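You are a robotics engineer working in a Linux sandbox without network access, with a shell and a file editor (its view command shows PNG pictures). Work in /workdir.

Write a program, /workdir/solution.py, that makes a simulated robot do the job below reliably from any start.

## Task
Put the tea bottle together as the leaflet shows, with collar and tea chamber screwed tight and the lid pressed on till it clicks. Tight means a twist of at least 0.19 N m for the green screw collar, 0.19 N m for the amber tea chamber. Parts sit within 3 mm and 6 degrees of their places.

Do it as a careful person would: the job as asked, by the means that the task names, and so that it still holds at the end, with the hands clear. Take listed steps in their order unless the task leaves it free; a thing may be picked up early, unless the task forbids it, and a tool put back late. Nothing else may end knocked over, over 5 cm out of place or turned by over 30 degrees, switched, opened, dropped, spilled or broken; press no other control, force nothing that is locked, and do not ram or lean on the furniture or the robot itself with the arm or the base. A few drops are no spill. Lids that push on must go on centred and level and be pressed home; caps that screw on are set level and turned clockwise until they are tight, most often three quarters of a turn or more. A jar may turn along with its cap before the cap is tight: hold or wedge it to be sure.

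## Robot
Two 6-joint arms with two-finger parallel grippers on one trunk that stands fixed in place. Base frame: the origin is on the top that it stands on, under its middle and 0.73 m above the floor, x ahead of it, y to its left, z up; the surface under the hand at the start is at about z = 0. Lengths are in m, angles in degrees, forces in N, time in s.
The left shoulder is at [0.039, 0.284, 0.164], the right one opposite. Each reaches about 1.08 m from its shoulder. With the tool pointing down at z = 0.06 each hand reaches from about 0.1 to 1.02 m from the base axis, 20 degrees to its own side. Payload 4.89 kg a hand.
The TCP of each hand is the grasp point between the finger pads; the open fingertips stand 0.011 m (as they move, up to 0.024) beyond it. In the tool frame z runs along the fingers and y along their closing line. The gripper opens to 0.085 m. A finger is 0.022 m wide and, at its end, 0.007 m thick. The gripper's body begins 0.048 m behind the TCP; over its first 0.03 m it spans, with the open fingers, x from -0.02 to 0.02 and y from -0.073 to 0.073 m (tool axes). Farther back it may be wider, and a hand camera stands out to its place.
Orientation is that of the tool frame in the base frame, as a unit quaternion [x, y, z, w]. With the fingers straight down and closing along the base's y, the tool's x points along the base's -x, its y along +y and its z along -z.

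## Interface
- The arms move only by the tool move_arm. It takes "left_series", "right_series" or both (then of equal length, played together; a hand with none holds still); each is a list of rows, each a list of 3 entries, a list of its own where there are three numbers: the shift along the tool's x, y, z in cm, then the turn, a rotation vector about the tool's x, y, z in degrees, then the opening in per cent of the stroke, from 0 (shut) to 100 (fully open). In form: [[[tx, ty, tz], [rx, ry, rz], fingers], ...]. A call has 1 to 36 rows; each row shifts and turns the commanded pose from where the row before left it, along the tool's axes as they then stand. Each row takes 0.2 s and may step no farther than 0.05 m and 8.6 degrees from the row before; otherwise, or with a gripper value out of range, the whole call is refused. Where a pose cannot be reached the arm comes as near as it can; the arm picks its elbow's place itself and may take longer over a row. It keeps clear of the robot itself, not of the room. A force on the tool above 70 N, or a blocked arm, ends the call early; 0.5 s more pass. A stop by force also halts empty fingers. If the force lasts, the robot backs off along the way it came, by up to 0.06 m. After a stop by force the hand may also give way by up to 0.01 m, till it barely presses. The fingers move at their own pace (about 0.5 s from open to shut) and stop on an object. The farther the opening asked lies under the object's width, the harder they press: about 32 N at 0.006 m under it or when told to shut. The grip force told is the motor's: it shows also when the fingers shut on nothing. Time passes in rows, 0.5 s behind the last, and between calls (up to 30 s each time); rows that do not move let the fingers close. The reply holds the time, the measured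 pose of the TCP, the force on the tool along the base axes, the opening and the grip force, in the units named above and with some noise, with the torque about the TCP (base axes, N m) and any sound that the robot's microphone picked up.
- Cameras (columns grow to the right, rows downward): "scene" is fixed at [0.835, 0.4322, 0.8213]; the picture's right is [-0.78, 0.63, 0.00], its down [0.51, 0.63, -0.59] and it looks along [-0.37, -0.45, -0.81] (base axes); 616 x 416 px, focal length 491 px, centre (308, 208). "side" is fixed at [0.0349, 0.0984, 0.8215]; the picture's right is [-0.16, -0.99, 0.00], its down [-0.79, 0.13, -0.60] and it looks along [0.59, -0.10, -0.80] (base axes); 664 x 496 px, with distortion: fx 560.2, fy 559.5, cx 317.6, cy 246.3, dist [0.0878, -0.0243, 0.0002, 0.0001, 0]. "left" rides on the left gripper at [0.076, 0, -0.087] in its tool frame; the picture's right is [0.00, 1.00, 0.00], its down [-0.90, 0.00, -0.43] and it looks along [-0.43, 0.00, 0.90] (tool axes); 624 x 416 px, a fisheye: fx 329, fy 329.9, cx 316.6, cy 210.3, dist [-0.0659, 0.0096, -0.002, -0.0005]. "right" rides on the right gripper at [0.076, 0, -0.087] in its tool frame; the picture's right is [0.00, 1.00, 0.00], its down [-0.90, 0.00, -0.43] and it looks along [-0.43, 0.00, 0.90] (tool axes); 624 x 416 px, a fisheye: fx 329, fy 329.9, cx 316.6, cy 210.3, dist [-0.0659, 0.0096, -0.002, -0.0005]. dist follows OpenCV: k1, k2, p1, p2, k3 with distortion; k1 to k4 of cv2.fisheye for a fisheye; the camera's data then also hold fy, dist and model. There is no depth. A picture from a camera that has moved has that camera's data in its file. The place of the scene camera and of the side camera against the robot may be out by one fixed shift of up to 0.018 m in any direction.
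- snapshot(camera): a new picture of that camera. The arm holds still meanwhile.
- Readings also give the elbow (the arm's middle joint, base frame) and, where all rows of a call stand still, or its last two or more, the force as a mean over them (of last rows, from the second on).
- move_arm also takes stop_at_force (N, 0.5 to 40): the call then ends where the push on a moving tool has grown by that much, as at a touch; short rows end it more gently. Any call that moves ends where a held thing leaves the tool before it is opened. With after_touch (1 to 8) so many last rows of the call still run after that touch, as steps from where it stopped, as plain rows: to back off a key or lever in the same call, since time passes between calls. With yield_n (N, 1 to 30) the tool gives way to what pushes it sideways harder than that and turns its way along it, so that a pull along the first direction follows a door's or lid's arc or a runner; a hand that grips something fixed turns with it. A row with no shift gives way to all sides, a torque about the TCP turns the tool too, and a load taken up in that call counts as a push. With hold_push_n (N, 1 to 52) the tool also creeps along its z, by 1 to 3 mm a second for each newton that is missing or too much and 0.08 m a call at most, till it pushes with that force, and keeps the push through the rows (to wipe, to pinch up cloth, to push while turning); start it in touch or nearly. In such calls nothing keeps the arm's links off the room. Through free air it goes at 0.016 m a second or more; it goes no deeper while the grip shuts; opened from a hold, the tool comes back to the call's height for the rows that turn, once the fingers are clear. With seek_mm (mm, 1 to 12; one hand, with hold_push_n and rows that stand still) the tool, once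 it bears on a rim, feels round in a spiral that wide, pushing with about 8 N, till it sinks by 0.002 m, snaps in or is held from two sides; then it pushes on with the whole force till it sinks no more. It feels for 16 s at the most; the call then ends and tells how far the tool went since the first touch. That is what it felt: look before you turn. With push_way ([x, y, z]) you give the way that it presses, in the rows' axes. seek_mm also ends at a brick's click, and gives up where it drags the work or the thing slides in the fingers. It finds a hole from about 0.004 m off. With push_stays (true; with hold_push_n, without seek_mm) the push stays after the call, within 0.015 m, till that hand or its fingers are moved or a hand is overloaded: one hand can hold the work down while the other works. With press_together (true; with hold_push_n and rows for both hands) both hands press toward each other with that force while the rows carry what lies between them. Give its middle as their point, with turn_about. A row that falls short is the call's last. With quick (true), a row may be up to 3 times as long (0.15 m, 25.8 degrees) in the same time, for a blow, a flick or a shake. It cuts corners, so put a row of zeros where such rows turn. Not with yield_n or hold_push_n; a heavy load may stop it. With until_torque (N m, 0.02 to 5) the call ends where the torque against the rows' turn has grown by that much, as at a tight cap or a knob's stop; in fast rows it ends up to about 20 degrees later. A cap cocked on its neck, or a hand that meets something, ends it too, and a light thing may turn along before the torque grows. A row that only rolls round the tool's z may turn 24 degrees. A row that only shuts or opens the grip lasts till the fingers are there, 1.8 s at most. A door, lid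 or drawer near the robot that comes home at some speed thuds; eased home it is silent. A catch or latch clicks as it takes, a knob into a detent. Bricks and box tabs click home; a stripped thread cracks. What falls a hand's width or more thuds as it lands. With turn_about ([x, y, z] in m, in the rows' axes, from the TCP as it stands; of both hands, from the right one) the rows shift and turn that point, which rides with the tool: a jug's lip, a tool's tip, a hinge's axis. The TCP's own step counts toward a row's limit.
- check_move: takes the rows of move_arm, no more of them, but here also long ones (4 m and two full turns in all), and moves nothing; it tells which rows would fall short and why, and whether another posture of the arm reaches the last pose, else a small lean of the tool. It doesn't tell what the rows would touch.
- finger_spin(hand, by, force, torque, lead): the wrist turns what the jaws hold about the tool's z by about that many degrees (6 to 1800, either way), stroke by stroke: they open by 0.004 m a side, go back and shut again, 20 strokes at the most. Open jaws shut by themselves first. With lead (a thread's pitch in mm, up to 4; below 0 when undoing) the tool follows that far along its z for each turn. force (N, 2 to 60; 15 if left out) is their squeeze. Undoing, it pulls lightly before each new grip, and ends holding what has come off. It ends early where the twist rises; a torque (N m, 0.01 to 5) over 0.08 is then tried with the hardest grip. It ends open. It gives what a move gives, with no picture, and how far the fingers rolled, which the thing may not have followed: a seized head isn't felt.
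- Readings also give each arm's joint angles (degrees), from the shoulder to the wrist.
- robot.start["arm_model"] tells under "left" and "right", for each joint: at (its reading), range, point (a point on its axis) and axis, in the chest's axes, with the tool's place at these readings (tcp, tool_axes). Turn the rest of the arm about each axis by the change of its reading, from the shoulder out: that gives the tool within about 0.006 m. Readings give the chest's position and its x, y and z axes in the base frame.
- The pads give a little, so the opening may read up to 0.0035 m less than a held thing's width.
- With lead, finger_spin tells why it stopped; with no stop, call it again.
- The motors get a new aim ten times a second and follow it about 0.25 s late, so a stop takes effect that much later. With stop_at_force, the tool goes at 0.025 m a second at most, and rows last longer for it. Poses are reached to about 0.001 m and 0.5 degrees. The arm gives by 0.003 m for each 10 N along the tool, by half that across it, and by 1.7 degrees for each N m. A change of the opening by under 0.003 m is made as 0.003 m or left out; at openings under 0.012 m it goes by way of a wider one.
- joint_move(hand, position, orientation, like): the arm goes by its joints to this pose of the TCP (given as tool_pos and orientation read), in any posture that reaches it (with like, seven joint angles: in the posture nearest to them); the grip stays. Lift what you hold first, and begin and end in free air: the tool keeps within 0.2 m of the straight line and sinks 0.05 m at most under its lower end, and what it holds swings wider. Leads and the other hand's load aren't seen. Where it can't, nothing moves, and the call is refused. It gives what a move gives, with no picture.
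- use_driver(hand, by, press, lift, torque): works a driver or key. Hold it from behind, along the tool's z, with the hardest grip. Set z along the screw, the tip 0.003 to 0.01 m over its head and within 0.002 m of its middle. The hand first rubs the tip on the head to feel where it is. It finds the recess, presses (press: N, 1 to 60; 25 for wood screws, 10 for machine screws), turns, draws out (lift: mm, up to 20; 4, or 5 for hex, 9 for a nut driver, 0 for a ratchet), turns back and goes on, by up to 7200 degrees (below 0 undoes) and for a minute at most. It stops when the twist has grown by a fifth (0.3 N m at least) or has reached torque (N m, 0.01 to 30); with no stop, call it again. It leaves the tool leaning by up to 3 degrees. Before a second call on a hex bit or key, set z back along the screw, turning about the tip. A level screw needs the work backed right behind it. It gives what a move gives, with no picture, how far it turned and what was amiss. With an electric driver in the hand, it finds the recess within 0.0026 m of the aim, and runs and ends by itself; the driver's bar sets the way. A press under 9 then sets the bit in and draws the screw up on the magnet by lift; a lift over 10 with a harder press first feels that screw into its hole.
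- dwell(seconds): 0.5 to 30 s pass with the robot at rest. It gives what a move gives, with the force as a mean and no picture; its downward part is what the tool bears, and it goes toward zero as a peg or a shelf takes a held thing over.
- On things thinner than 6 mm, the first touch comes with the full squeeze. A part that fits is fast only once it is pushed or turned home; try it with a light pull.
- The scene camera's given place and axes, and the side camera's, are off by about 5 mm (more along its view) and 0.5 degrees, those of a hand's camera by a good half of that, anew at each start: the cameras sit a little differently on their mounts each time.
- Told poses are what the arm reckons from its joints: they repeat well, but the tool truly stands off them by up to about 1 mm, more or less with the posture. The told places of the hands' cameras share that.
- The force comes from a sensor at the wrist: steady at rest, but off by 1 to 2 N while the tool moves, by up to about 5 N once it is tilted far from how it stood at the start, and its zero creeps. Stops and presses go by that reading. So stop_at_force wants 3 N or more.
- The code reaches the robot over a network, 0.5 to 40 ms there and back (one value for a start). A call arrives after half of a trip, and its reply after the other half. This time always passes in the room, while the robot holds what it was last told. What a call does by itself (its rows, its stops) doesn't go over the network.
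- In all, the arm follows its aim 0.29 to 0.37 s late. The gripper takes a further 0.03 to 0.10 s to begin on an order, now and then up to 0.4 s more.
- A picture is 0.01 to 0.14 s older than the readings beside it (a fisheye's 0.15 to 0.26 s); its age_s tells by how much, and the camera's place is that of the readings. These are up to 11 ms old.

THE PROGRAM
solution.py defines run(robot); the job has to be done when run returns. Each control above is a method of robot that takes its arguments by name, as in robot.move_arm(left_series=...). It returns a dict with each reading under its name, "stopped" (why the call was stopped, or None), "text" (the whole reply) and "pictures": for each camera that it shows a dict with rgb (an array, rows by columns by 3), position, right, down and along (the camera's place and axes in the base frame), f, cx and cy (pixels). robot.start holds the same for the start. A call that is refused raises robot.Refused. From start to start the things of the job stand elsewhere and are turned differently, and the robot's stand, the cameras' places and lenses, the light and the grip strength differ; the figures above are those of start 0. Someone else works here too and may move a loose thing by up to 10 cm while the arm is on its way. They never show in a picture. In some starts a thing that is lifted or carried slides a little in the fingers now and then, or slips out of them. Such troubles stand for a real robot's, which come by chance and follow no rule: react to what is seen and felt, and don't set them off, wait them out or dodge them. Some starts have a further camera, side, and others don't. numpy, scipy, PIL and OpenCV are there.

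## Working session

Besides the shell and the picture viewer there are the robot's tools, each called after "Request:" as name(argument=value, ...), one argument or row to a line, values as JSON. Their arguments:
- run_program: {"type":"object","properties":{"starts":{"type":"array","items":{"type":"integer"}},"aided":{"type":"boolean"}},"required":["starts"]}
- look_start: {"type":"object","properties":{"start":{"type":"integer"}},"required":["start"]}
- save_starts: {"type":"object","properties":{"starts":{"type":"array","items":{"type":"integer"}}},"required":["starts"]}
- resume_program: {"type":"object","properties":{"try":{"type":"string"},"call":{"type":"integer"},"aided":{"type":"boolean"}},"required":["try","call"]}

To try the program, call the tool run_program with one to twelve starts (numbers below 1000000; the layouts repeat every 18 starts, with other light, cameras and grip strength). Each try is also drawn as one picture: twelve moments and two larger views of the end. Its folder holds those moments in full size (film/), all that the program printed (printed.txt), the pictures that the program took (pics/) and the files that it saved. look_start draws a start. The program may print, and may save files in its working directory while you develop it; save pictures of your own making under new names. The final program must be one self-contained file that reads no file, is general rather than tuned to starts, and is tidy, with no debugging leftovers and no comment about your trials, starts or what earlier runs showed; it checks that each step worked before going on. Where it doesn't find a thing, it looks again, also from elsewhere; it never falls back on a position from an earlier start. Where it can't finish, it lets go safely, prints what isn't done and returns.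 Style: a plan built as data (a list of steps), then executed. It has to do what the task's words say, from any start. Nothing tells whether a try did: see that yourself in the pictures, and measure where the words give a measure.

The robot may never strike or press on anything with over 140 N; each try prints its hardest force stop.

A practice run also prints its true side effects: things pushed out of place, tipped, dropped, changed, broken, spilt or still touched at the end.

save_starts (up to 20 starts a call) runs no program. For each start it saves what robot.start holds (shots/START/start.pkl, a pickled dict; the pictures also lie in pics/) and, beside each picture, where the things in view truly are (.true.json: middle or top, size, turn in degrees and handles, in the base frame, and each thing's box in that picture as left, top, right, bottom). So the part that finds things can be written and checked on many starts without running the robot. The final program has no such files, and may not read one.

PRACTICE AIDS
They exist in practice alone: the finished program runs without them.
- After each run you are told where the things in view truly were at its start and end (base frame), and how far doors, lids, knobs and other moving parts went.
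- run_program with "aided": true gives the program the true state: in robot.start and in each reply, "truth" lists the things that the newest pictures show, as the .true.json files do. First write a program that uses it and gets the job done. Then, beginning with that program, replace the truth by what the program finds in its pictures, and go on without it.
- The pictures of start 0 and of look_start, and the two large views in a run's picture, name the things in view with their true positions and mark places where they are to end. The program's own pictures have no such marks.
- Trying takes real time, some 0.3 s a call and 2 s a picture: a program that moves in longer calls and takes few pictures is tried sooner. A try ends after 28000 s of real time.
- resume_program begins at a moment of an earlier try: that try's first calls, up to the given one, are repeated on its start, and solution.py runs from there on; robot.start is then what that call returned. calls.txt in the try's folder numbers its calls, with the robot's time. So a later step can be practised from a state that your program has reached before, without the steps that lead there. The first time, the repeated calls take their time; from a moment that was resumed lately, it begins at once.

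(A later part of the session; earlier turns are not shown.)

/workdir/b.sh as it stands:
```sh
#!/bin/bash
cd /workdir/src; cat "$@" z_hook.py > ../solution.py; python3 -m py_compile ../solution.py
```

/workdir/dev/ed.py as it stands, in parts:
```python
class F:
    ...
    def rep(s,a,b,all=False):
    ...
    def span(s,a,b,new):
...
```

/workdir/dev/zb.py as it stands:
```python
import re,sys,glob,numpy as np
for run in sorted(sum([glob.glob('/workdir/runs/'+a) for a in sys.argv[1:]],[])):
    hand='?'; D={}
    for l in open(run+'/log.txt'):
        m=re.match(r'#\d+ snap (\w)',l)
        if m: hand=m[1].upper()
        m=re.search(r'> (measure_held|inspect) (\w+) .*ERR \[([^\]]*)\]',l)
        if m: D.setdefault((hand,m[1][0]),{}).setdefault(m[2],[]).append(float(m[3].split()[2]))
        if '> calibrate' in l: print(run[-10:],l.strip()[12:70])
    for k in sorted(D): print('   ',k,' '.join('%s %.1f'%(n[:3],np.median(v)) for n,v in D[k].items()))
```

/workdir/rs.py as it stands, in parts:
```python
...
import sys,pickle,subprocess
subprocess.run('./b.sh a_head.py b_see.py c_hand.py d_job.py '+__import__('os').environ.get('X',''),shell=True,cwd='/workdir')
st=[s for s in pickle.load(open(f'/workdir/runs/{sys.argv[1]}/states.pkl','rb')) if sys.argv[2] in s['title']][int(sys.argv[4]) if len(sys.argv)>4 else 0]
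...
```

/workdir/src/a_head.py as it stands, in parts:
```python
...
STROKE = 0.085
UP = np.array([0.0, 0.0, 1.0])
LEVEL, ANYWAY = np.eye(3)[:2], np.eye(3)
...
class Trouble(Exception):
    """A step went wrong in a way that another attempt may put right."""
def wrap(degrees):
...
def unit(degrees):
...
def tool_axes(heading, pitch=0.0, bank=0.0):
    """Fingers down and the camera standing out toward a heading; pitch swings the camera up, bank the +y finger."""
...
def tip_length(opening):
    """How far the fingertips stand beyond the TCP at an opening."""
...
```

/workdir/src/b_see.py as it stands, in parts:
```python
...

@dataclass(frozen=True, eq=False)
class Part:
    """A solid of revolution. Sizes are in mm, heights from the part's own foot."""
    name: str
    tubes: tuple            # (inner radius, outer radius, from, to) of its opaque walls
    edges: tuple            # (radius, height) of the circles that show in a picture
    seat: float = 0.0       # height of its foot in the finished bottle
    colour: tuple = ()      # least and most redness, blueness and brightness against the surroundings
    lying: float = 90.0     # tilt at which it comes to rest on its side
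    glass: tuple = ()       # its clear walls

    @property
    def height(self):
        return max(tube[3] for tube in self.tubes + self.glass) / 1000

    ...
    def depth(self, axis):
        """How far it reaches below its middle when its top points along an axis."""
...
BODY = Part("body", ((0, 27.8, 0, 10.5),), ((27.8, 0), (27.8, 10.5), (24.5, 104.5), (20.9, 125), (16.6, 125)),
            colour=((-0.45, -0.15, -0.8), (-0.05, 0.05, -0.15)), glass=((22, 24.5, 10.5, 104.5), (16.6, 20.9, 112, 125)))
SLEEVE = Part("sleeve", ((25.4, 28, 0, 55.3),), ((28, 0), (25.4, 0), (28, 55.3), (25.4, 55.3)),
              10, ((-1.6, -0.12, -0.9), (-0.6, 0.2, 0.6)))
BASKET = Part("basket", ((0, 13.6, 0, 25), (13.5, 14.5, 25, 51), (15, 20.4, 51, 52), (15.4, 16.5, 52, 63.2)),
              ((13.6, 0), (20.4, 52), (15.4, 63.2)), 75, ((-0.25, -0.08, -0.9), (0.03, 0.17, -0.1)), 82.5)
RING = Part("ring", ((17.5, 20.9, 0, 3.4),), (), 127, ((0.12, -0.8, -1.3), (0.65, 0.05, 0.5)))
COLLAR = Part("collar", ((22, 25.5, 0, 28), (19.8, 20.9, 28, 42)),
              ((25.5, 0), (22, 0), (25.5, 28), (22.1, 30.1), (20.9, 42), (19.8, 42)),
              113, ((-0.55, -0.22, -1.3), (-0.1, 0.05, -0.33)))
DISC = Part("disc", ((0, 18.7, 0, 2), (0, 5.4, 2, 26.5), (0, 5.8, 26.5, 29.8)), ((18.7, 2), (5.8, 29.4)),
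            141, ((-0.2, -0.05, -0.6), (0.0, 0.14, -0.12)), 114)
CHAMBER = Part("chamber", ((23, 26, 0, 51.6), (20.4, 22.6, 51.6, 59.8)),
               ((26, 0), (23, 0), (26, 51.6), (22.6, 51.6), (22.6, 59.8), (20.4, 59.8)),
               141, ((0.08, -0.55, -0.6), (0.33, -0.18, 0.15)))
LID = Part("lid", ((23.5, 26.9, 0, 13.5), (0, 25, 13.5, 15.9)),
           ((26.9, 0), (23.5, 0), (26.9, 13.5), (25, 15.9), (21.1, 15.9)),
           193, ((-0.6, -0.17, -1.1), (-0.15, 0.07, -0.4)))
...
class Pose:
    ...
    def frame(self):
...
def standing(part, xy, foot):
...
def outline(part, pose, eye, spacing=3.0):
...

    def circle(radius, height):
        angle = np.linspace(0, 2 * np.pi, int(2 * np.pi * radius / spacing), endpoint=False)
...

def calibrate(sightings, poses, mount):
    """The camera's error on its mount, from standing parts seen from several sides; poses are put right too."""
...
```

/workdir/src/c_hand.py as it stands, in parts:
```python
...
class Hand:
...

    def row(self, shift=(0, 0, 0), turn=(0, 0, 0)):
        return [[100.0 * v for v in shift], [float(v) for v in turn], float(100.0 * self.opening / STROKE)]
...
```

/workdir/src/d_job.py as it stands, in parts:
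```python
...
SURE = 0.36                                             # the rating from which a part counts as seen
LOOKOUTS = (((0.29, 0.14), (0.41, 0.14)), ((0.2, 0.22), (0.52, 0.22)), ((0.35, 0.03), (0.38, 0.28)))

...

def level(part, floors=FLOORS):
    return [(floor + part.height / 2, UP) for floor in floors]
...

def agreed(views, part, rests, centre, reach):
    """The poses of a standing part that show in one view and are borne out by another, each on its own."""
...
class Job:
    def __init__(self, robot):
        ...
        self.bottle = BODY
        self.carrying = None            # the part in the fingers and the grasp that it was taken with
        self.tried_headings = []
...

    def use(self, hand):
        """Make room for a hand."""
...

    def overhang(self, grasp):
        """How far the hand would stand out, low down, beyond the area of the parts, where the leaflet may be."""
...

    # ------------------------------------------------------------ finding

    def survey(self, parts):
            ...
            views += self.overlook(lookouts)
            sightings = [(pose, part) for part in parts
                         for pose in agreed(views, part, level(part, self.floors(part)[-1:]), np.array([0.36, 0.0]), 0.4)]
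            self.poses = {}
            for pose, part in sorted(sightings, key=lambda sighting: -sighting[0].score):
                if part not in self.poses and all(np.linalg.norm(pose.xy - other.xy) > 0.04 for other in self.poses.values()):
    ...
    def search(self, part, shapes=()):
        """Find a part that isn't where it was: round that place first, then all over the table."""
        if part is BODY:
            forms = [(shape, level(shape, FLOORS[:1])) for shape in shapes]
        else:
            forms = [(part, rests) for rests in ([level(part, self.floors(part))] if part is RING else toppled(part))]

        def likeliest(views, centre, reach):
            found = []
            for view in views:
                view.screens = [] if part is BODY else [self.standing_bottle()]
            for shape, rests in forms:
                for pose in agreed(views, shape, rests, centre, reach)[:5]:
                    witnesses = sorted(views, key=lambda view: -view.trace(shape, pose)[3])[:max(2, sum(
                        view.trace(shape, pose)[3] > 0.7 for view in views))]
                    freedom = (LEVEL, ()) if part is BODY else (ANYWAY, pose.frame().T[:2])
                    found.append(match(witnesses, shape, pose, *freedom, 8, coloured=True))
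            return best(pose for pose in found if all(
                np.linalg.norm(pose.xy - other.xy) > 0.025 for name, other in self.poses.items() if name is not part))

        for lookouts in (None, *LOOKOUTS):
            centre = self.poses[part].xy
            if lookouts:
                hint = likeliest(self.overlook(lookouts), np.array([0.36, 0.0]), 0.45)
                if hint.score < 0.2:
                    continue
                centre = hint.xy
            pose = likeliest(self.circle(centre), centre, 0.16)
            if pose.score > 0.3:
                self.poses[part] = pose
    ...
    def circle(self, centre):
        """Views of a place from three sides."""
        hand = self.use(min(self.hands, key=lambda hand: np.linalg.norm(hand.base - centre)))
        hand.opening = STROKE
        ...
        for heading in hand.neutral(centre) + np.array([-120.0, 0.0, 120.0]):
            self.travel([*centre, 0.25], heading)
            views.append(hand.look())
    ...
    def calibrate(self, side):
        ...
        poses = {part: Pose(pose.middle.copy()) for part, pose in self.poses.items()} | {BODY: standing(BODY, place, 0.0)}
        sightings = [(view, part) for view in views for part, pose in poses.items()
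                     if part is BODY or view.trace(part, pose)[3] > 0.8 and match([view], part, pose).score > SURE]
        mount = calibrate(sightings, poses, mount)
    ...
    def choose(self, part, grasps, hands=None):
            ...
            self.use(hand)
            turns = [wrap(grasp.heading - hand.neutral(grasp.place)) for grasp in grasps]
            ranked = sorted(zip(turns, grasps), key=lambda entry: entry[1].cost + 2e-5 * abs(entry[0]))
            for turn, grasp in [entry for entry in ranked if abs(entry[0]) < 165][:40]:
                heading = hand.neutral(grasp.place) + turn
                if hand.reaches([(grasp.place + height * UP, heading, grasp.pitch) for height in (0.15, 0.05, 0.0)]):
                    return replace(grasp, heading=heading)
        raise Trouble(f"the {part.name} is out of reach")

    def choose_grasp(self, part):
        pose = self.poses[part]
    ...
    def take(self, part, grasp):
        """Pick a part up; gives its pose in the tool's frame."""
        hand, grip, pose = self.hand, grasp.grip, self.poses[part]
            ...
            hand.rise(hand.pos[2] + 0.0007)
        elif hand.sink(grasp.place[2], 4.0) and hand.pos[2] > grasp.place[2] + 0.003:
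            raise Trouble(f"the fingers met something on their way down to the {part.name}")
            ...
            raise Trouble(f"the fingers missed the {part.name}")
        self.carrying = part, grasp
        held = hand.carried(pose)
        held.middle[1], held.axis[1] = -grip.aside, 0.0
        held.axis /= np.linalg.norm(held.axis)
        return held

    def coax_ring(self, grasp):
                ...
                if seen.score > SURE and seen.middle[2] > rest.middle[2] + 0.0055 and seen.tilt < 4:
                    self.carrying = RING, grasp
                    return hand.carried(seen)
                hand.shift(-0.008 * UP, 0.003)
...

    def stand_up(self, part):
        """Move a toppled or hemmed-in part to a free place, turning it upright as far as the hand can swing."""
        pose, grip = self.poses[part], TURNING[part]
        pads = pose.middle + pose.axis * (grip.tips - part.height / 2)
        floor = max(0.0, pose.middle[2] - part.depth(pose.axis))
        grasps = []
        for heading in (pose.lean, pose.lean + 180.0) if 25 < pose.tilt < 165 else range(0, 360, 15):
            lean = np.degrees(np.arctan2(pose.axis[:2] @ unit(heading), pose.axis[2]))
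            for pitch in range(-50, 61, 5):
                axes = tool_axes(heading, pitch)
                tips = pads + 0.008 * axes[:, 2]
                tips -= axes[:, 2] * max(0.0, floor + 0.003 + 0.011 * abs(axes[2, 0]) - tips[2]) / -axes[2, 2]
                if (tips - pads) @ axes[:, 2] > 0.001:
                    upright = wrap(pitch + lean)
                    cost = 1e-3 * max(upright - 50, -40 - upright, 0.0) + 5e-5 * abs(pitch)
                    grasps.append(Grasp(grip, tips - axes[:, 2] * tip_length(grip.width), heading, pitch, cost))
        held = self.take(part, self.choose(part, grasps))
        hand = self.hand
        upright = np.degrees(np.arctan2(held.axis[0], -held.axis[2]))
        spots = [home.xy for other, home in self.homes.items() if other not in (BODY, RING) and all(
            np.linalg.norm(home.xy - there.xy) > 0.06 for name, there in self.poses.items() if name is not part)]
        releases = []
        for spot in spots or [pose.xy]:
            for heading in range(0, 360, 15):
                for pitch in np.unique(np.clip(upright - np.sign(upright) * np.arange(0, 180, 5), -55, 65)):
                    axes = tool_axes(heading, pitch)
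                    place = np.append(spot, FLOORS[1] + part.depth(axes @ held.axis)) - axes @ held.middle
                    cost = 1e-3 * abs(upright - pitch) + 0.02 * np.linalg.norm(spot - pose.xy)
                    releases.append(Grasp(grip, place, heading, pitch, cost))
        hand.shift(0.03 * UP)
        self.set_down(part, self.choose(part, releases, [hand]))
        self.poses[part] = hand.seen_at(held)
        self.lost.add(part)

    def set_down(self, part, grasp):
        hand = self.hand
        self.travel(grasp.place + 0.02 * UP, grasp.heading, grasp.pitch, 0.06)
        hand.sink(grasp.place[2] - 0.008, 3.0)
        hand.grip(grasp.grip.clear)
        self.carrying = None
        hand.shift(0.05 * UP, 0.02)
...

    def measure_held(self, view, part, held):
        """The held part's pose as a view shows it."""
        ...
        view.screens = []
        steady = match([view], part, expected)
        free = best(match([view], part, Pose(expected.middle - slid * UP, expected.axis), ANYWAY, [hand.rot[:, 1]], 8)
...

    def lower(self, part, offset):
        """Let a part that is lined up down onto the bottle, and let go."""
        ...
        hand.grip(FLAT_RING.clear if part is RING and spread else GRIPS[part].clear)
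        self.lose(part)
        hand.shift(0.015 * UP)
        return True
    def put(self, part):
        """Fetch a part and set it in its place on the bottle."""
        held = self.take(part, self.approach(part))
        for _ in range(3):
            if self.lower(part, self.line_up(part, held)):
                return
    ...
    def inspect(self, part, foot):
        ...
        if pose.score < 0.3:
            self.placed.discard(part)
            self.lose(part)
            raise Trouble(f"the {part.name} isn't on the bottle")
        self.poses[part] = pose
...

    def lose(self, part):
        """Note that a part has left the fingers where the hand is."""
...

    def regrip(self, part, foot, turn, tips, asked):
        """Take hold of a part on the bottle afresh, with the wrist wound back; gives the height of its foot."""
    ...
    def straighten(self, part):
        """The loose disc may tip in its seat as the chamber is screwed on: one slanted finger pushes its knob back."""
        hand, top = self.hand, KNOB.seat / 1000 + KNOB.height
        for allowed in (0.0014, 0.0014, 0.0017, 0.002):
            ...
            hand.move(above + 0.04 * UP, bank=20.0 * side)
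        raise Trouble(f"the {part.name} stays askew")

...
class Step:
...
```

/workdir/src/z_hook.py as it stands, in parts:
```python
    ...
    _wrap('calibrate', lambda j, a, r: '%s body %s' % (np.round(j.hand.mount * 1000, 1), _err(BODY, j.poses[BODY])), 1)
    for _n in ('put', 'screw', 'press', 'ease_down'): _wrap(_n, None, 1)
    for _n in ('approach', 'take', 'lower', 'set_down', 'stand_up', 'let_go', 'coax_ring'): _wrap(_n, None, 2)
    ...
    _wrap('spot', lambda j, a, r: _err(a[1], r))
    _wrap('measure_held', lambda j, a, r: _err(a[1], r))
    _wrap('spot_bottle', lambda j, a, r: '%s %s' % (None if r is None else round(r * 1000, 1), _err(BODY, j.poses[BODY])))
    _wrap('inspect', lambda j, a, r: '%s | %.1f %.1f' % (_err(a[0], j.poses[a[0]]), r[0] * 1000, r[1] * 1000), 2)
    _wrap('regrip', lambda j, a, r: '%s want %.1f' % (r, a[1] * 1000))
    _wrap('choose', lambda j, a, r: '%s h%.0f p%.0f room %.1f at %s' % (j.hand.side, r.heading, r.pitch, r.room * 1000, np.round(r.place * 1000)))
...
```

```bash
cd /workdir/dev && cat > e1.py <<'E'
from ed import F
f=F('b_see.py')
f.rep('''((23.5, 26.9, 0, 13.5), (0, 25, 13.5, 15.9)),
           ((26.9, 0), (23.5, 0), (26.9, 13.5), (25, 15.9), (21.1, 15.9)),''','''((24.5, 26.9, 0, 13.5), (0, 25, 13.5, 15.9)),
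           ((26.9, 0), (24.5, 0), (24.5, 13.3), (26.9, 13.5), (25, 15.9), (21.1, 15.9)),''')
f=F('c_hand.py')
f.rep('''    def row(self, shift''','''    def wrist_height(self, place, heading, pitch):
        """How high the wrist's first joint is; it sinks as the fingers point away from the arm."""
        fingers = tool_axes(heading, pitch)[:, 2]
        outward = -fingers[:2] @ unit(self.neutral(place))
        return place[2] - 0.242 * fingers[2] - 0.1 * outward / np.hypot(outward, fingers[2])

    def row(self, shift''')
f=F('d_job.py')
f.rep('''def agreed(''','''def releases(part, upright):
    """(pitch, cost) of the ways to let go of a part that the hand holds upright at some pitch, so that it comes to rest."""
    righting = np.degrees(np.arctan2(part.tubes[0][1] / 1000, part.height / 2)) / 2
    tilts = [(share * righting, 0.01 * abs(share)) for share in (0.0, 0.5, -0.5, 1.0, -1.0)]
    pitches = [(wrap(upright + tilt), cost) for tilt, cost in tilts + [(part.lying, 0.1), (-part.lying, 0.1)]]
    return [(pitch, cost + steepness(pitch)) for pitch, cost in pitches if -55 <= pitch <= 65]


def steepness(pitch):
    return 4e-6 * (pitch - 8) ** 2


def agreed(''')
f.span('''    def overhang(self, grasp):''','''    # ------------------------------------------------------------ finding''','''    def beyond(self, points):
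        """How far points lie outside the area of the parts; the leaflet stands somewhere out there."""
        sides = ConvexHull([pose.xy for pose in self.homes.values()]).equations
        return (points[..., :2] @ sides[:, :2].T + sides[:, 2]).max(-1)

    def overhang(self, grasp):
        points = grasp.points()
        return max(0.0, (self.beyond(points) - 0.06 - 0.4 * points[:, 2]).max())

''')
f.span('''        if part is BODY:
            forms''','''    def circle(''','''        if part is BODY:
            forms = [(shape, level(shape, FLOORS[:1])) for shape in shapes]
        else:
            forms = [(part, level(part, self.floors(part)) if part is RING else toppled(part))]

        def likeliest(views, centre, reach):
            for view in views:
                view.screens = [] if part is BODY else [self.standing_bottle()]
            others = [pose.xy for other, pose in self.poses.items() if other is not part and other not in self.lost]
            return best(pose for shape, rests in forms for pose in sightings(views, shape, rests, centre, reach)
                        if np.linalg.norm(pose.xy - others, axis=1).min() > 0.02)

        for lookouts in (None, *LOOKOUTS):
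            centre = self.poses[part].xy
            if lookouts:
                hint = likeliest(self.overlook(lookouts), TABLE, 0.45)
                if hint.score < 0.15:
                    continue
                centre = hint.xy
            pose = likeliest(self.circle(centre), centre, 0.16)
            if pose.score > 0.3:
                self.poses[part] = standing(BODY, pose.xy, 0.0) if part is BODY else pose
                self.lost.discard(part)
                return
        raise Trouble(f"the {part.name} is nowhere to be seen")

''')
f.rep("others = [pose.xy for other, pose in self.poses.items() if other is not part and other not in self.lost]","others = [pose.xy for other, pose in self.poses.items() if other is not part and other not in self.lost]")
f.rep("if np.linalg.norm(pose.xy - others, axis=1).min() > 0.02)","if all(np.linalg.norm(pose.xy - other) > 0.02 for other in others))")
f.rep("np.array([0.36, 0.0]), 0.4)]","TABLE, 0.4)]")
f.rep("LOOKOUTS = (","TABLE = np.array([0.36, 0.0])                           # the middle of the table\nLOOKOUTS = (")
f.rep("self.travel([*centre, 0.25], heading)","self.travel([*centre, np.clip(0.22 + self.beyond(centre), 0.25, HIGH)], heading)")
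f.rep('''            sightings = [(pose, part) for part in parts
                         for pose in agreed''','''            seen = [(pose, part) for part in parts
                    for pose in agreed''')
f.rep("sorted(sightings, key=lambda sighting: -sighting[0].score)","sorted(seen, key=lambda entry: -entry[0].score)")
f.rep('''        sightings = [(view, part) for view in views for part, pose in poses.items()
                     if part is BODY''','''        shown = [(view, part) for view in views for part, pose in poses.items()
                 if part is BODY''')
f.rep("calibrate(sightings, poses, mount)","calibrate(shown, poses, mount)")
f.span('''            turns = [wrap(grasp.heading''','''        raise Trouble(f"the {part.name} is out of reach")''','''            turns = [wrap(grasp.heading - hand.neutral(grasp.place)) for grasp in grasps]
            ranked = sorted(((turn, grasp) for turn, grasp in zip(turns, grasps)
                             if abs(turn) < 165 and hand.wrist_height(grasp.place, grasp.heading, grasp.pitch) > 0.125),
                            key=lambda entry: entry[1].cost + 2e-5 * abs(entry[0]))
            for turn, grasp in ranked[:80]:
                heading = hand.neutral(grasp.place) + turn
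                if hand.reaches([(grasp.place + height * UP, heading, grasp.pitch) for height in (0.15, 0.05, 0.0)]):
                    return replace(grasp, heading=heading)
''')
f.rep('''        """Pick a part up; gives its pose in the tool's frame."""''','''        """Take hold of a part."""''')
f.rep("and hand.pos[2] > grasp.place[2] + 0.003:","and hand.pos[2] > grasp.place[2] + 0.005:")
f.rep('''        self.carrying = part, grasp
        held = hand.carried(pose)
        held.middle[1], held.axis[1] = -grip.aside, 0.0
        held.axis /= np.linalg.norm(held.axis)
        return held
''','''        held = hand.carried(pose)
        held.middle[1], held.axis[1] = -grip.aside, 0.0
        self.load = Load(part, grip, Pose(held.middle, held.axis / np.linalg.norm(held.axis)))
''')
f.rep('''                    self.carrying = RING, grasp
                    return hand.carried(seen)''','''                    self.load = Load(RING, grip, hand.carried(seen))
                    return''')
f.rep("        self.carrying = None            # the part in the fingers and the grasp that it was taken with","        self.load = None                # what the hand at work carries")
f.rep('''def level(part''','''@dataclass
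class Load:
    """A part in the fingers, with its pose in the tool's frame."""
    part: Part
    grip: Grip
    pose: Pose

    @property
    def upright(self):
        """The pitch at which the hand holds it upright."""
        return np.degrees(np.arctan2(self.pose.axis[0], -self.pose.axis[2]))


def level(part''')
f.span('''    def stand_up(self''','''    def lower(self''','''    def stand_up(self, part):
        """Move a toppled or hemmed-in part to a free place; one that is upside down is first laid on its side."""
        pose, grip = self.poses[part], TURNING[part]
        pads = pose.middle + pose.axis * (grip.tips - part.height / 2)
        floor = max(0.0, pose.middle[2] - part.depth(pose.axis))
        grasps = []
        for heading in (pose.lean, pose.lean + 180.0) if 6 < pose.tilt < 174 else range(0, 360, 15):
            lean = np.degrees(np.arctan2(pose.axis[:2] @ unit(heading), pose.axis[2]))
            for pitch in range(-50, 61, 5):
                axes = tool_axes(heading, pitch)
                tips = pads + 0.007 * axes[:, 2]
                tips -= axes[:, 2] * max(0.0, floor + 0.002 + 0.011 * abs(axes[2, 0]) - tips[2]) / -axes[2, 2]
                costs = [cost for _, cost in releases(part, pitch + lean)]
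                if costs and (tips - pads) @ axes[:, 2] > 0.0:
                    place = tips - axes[:, 2] * tip_length(grip.width)
                    grasps.append(Grasp(grip, place, heading, pitch, min(costs) + steepness(pitch)))
        self.lost.add(part)
        self.take(part, self.choose(part, grasps))
        self.hand.shift(0.05 * UP)
        if part is not SLEEVE:      # which is squashed out of shape
            self.measure_load(self.hand.look())
        self.set_down()

    def set_down(self):
        """Put the load down at a free place: upright if the hand can swing that far, else on its side."""
        hand, load = self.hand, self.load
        spots = [home.xy for other, home in self.homes.items() if other not in (BODY, RING) and all(
            np.linalg.norm(home.xy - there.xy) > 0.06 for part, there in self.poses.items() if part is not load.part)]
        ways = []
        for spot, heading, (pitch, cost) in product(spots or [hand.pos[:2]], range(0, 360, 15),
                                                    releases(load.part, load.upright) or [(0.0, 0.0)]):
            axes = tool_axes(heading, pitch)
            place = np.append(spot, FLOORS[1] + load.part.depth(axes @ load.pose.axis)) - axes @ load.pose.middle
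            ways.append(Grasp(load.grip, place, heading, pitch, cost + 0.02 * np.linalg.norm(spot - hand.pos[:2])))
        way = self.choose(load.part, ways, [hand])
        self.travel(way.place + 0.02 * UP, way.heading, way.pitch, 0.06)
        hand.sink(way.place[2] - 0.008, 3.0)
        hand.grip(load.grip.clear)
        self.lose()
        hand.shift(0.05 * UP, 0.02)

    def measure_load(self, view):
        """Put the load's pose in the fingers right from a view; gives it in the base frame."""
        hand, part = self.hand, self.load.part
        expected = hand.seen_at(self.load.pose)
        view.screens = []
        steady = match([view], part, expected, hand.rot.T[:2])
        free = best(match([view], part, Pose(expected.middle - slid * UP, expected.axis), ANYWAY, [hand.rot[:, 1]], 8)
                    for slid in (0.0, 0.004, 0.008))
        pose = steady if steady.score > 0.85 * free.score and self.load.grip not in TURNING.values() else free
        if pose.score < 0.25:
            raise Trouble(f"the {part.name} doesn't show in the fingers")
        self.load.pose = hand.carried(pose)
        return pose

    # ------------------------------------------------------------ joining

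    def line_up(self):
        """Bring the load exactly over the bottle; gives the TCP's offset from its foot."""
        hand, load, part, steady = self.hand, self.load, self.load.part, False
        for _ in range(6):
            heading = hand.neutral(self.axis)
            offset = -tool_axes(heading, load.upright) @ (load.pose.middle - load.pose.axis * part.height / 2)
            hang = max(offset[2], tip_length(hand.width))
            place = [*(self.axis + offset[:2] - 0.06 * unit(heading)), self.bottle.height + hang + 0.02]
            self.travel(place, heading, load.upright, hang - 0.005)
            view = hand.look()
            pose = self.measure_load(view)
            view.screens = [(part, pose)]
            error = self.spot_bottle([view], [self.bottle])
            if error is None:
                self.lost.add(BODY)
                raise Trouble("the bottle isn't where it was")
            if steady and error < 0.001 and pose.tilt < 2.5:
                break
            steady = error < 0.01
        else:
            raise Trouble(f"the {part.name} doesn't line up with the bottle")
        target = self.axis
        if part in RECEIVERS:
            receiver = RECEIVERS[part]
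            view.screens.append(self.standing_bottle())
            target = match([view], receiver, standing(receiver, target, receiver.seat / 1000), widest=2).xy
        offset = hand.pos - (pose.middle - pose.axis * part.height / 2)
        hand.move([*(target + offset[:2]), hand.pos[2]])
        hand.move([*(target + offset[:2]), self.bottle.height + max(offset[2], tip_length(hand.width)) + 0.005])
        hand.settle(target + offset[:2])
        return offset

''')
f.rep("steady = match([view], part, expected, hand.rot.T[:2])","steady = match([view], part, expected)")
f.rep('''        self.lose(part)
        hand.shift(0.015 * UP)''','''        self.lose()
        hand.shift(0.015 * UP)''')
f.rep('''        held = self.take(part, self.approach(part))
        for _ in range(3):
            if self.lower(part, self.line_up(part, held)):''','''        if BODY in self.lost:
            self.search(BODY, [self.bottle])
        self.take(part, self.approach(part))
        for _ in range(3):
            if self.lower(part, self.line_up()):''')
f.rep('''            self.placed.discard(part)
            self.lose(part)
''','''            self.placed.discard(part)
            self.lost.add(part)
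''')
f.span('''    def lose(self''','''    def regrip''','''    def lose(self):
        """Note that the load has left the fingers where the hand is."""
        self.poses[self.load.part] = Pose(np.append(self.hand.seen_at(self.load.pose).xy, 0.0))
        self.lost.add(self.load.part)
        self.load = None

    def let_go(self):
        """Get the hand empty and clear after a mishap."""
        hand = self.hand
        if self.load and not hand.dropped:
            return self.set_down()
        if self.load:
            self.lose()
        if hand.squeeze > 5.0:
            hand.grip(hand.width + 0.012)
        hand.shift(0.04 * UP)

''')
f.span('''        hand, top = self.hand, KNOB.seat''','''        raise Trouble(f"the {part.name} stays askew")''','''        for allowed in (0.0014, 0.0014, 0.0014, 0.0017, 0.002):
            offset = self.knob_offset()
            if np.linalg.norm(offset) < allowed:
                return
            lean = np.degrees(np.arctan2(offset[1], offset[0]))
            hand = self.nearest_hand(self.axis - 0.15 * unit(lean))
            if hand is not self.hand:
                self.use(hand)
                continue
            neutral, outward = hand.neutral(self.axis), np.append(unit(lean), 0.0)
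            side = 1 if abs(wrap(lean + 90.0 - neutral)) < 90 else -1
            heading, bank = neutral + wrap(lean + 90.0 * side - neutral), 20.0 * side
            pad, axes = np.array([0.0, side * STROKE / 2, tip_length(STROKE) - 0.0035]), tool_axes(heading, 0.0, bank)
            goal = np.append(self.axis, KNOB.seat / 1000 + KNOB.height) + KNOB.radius * outward - axes @ pad
            beside = goal + 0.0045 * outward
            above = beside - 0.05 * axes[:, 2]
            entry = above + (axes - tool_axes(heading)) @ pad + 0.01 * UP
            self.travel(entry, heading)
            hand.move(above, bank=bank)
            if not hand.feel(beside - hand.pos, 3.0):
                hand.feel(goal - hand.pos, 3.0)
                hand.feel(beside - hand.pos, 3.0)
            hand.move(above, bank=bank, pace=0.015)
            hand.move(entry)
''')
f.rep("hand = self.use(min(self.hands, key=lambda hand: np.linalg.norm(hand.base - centre)))","hand = self.use(self.nearest_hand(centre))")
f.rep('''    def use(self, hand):''','''    def nearest_hand(self, xy):
        return min(self.hands, key=lambda hand: np.linalg.norm(hand.base - xy))

    def use(self, hand):''')
f=F('z_hook.py')
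f.rep("_wrap('measure_held', lambda j, a, r: _err(a[1], r))","_wrap('measure_load', lambda j, a, r: j.load.part.name + ' ' + _err(j.load.part, r))")
f.rep("    _wrap('regrip'","    _wrap('knob_offset', lambda j, a, r: '%.1f true %s' % (np.linalg.norm(r) * 1000, SPY.T('disc')['tilt'] if 'disc' in SPY.truth else '?'))\n    _wrap('regrip'")
f.rep("('put', 'screw', 'press', 'ease_down')","('put', 'screw', 'press', 'ease_down', 'straighten')")
E
python3 e1.py; cd ..; sed -i 's/measure_held/measure_load/' dev/zb.py; cat > src/x9.py <<'E'

def drop_test(self, part):
    rng = np.random.default_rng(int(abs(self.homes[part].xy).sum() * 1e6) + SPY.n)
    if part is SLEEVE and REACHMAP:
        for hand in self.hands:
            self.use(hand)
            for y in (0.2, 0.1, 0.0, -0.1, -0.2):
                log('REACH', hand.side, y, ''.join('#' if hand.reaches([(np.array([x, y, z]), hand.neutral(np.array([x, y])), 0.0) for z in (0.2, 0.04)]) else '.' for x in (0.0, 0.04, 0.08, 0.12, 0.16, 0.6, 0.68, 0.74)))
    for _ in range(3):
        self.take(part, self.approach(part))
        hand = self.hand
        xy = self.homes[part].xy + (self.axis - self.homes[part].xy) * rng.uniform(0, 0.4)
        hand.rise(0.2); hand.move([*xy, rng.uniform(0.17, 0.22)], None, rng.uniform(-1, 1) * 20 + 25 * rng.choice([-1, 1]))
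        hand.grip(self.load.grip.clear if part is not RING else 0.06); self.lose(); hand.shift(0.03 * UP); hand.read(self.robot.dwell(seconds=2)); hand.shift(0.01 * UP)
        t = SPY.T(part.name); log('RESULT dropped', part.name, t['centre'], t['tilt'])
        if t['tilt'] > 5 or part is RING: break
def mend(self, part):
    self.take(part, self.approach(part))
    t = SPY.T(part.name); log('RESULT retaken', part.name, t['centre'], t['tilt'])
    self.hand.shift(0.05 * UP); self.measure_load(self.hand.look())
    self.set_down(); self.search(part)
Job.drop_test, Job.mend = drop_test, mend
REACHMAP = True
PLAN = PLAN[:3] + [Step(a + " " + p.name, a, p) for p in (SLEEVE, BASKET, COLLAR, DISC, CHAMBER, LID, RING) for a in ("drop_test", "mend")]
def run(robot):
    job = Job(robot)
    for step in PLAN:
        for _ in range(4 if step.action != 'drop_test' else 1):
            if perform(job, step): break
        else: print('FAILED', step.title)
E
./b.sh a_head.py b_see.py c_hand.py d_job.py x9.py
```

```text
(no output)
```

Request:
run_program(
  starts=[0,3],
  aided=true,
)

```text
start 0: the program ran to its end; ended at 2476 s after 1501 calls; force stops 4, the hardest at 82 N; side effects: none; picture: runs/033_start0/film.png
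truly, at the start (base frame, m): tea bottle body middle [0.488, -0.027, 0.063], turned 101.0 degrees; teal grip sleeve middle [0.481, -0.234, 0.034], turned 92.0 degrees; steel strainer basket middle [0.478, -0.158, 0.038], turned 92.0 degrees; orange seal ring middle [0.578, -0.154, 0.021], turned 92.0 degrees; steel sieve disc middle [0.548, 0.235, 0.022], turned 94.0 degrees; green screw collar middle [0.553, 0.159, 0.028], turned 94.0 degrees; amber tea chamber middle [0.453, 0.152, 0.037], turned 94.0 degrees; tea bottle lid middle [0.448, 0.228, 0.015], turned 94.0 degrees; grey tea bottle tray middle [0.529, -0.194, 0.012], turned 92.0 degrees; cream tea bottle tray middle [0.5, 0.194, 0.007], turned 94.0 degrees
truly, at the end (base frame, m): tea bottle body middle [0.489, -0.027, 0.063], turned 103.0 degrees; teal grip sleeve middle [0.477, -0.236, 0.034], turned 108.0 degrees; steel strainer basket middle [0.448, -0.18, 0.025], turned 159.0 degrees; orange seal ring middle [0.58, -0.15, 0.019], turned 115.0 degrees; steel sieve disc middle [0.536, -0.081, 0.016], turned 135.0 degrees; green screw collar middle [0.551, 0.161, 0.028], turned -17.0 degrees; amber tea chamber middle [0.463, 0.15, 0.037], turned 144.0 degrees; tea bottle lid middle [0.494, -0.165, 0.015], turned -131.0 degrees; grey tea bottle tray middle [0.529, -0.194, 0.012], turned 92.0 degrees; cream tea bottle tray middle [0.5, 0.194, 0.007], turned 94.0 degrees; yellow t-shirt middle [0.317, -0.535, 0.011], its own corners (two of the hem, then the upper outer ends) [[0.207, -0.563, 0.013], [0.208, -0.487, 0.008], [0.287, -0.469, 0.009], [0.288, -0.598, 0.011]], the middle of its top edge [0.205, -0.54, 0.009], 28% lying open
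mend basket: the fingers missed the basket
mend basket: the fingers met something on their way down to the basket
mend basket: the fingers missed the basket
mend basket: the fingers met something on their way down to the basket
FAILED mend basket
drop_test disc: the fingers missed the disc
FAILED drop_test disc
mend disc: the fingers met something on their way down to the disc
mend disc: the fingers met something on their way down to the disc
mend disc: the fingers met something on their way down to the disc
mend disc: the fingers missed the disc
FAILED mend disc
mend lid: the fingers met something on their way down to the lid
mend lid: the fingers met something on their way down to the lid
mend lid: the fingers met something on their way down to the lid
mend lid: the right hand was stopped on its way
FAILED mend lid
mend ring: the ring doesn't come off its post
mend ring: the right hand was stopped on its way
mend ring: the right hand was stopped on its way
mend ring: the ring is out of reach
FAILED mend ring

start 3: the program ran to its end; ended at 3726 s after 2241 calls; force stops 0; side effects: none; picture: runs/033_start3/film.png
truly, at the start (base frame, m): tea bottle body middle [0.186, 0.005, 0.063], turned -65.0 degrees; teal grip sleeve middle [0.264, 0.227, 0.034], turned -100.0 degrees; steel strainer basket middle [0.251, 0.152, 0.038], turned -100.0 degrees; orange seal ring middle [0.153, 0.169, 0.021], turned -100.0 degrees; steel sieve disc middle [0.124, -0.231, 0.022], turned -89.0 degrees; green screw collar middle [0.122, -0.155, 0.028], turned -89.0 degrees; amber tea chamber middle [0.222, -0.153, 0.037], turned -89.0 degrees; tea bottle lid middle [0.224, -0.229, 0.015], turned -89.0 degrees; tea bottle leaflet middle [0.526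, 0.037, 0.133], turned -101.0 degrees
truly, at the end (base frame, m): tea bottle body middle [0.185, 0.005, 0.063], turned -64.0 degrees; teal grip sleeve middle [0.26, 0.228, 0.034], turned 157.0 degrees; steel strainer basket middle [0.186, 0.069, 0.019], turned 156.0 degrees; orange seal ring middle [0.147, 0.173, 0.019], turned -102.0 degrees; steel sieve disc middle [0.185, -0.244, 0.022], turned 144.0 degrees; green screw collar middle [0.117, -0.147, 0.028], turned 73.0 degrees; amber tea chamber middle [0.158, -0.181, 0.032], turned 154.0 degrees; tea bottle lid middle [0.209, -0.165, 0.032], turned 110.0 degrees; tea bottle leaflet middle [0.526, 0.037, 0.133], turned -101.0 degrees; yellow t-shirt middle [0.383, 0.535, 0.011], its own corners (two of the hem, then the upper outer ends) [[0.493, 0.563, 0.013], [0.492, 0.487, 0.008], [0.413, 0.469, 0.009], [0.413, 0.598, 0.011]], the middle of its top edge [0.495, 0.54, 0.009], 28% lying open; grey tea bottle tray middle [0.206, 0.199, 0.012], turned -101.0 degrees
mend basket: the fingers met something on their way down to the basket
mend basket: the fingers met something on their way down to the basket
mend basket: the basket is nowhere to be seen
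mend basket: the basket is nowhere to be seen
FAILED mend basket
mend disc: the fingers met something on their way down to the disc
mend disc: the fingers met something on their way down to the disc
mend disc: the fingers missed the disc
mend disc: the fingers met something on their way down to the disc
FAILED mend disc
drop_test chamber: the fingers met something on their way down to the chamber
FAILED drop_test chamber
mend chamber: the fingers met something on their way down to the chamber
mend chamber: the fingers met something on their way down to the chamber
mend chamber: the fingers met something on their way down to the chamber
mend chamber: the fingers met something on their way down to the chamber
FAILED mend chamber
drop_test lid: no steady sight of the lid
FAILED drop_test lid
mend lid: the lid is nowhere to be seen
mend lid: the fingers met something on their way down to the lid
mend lid: the fingers missed the lid
mend lid: the fingers missed the lid
FAILED mend lid
drop_test ring: the ring doesn't come off its post
FAILED drop_test ring
mend ring: the ring doesn't come off its post
mend ring: the ring doesn't come off its post
mend ring: the ring is out of reach
mend ring: the ring is out of reach
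FAILED mend ring
```

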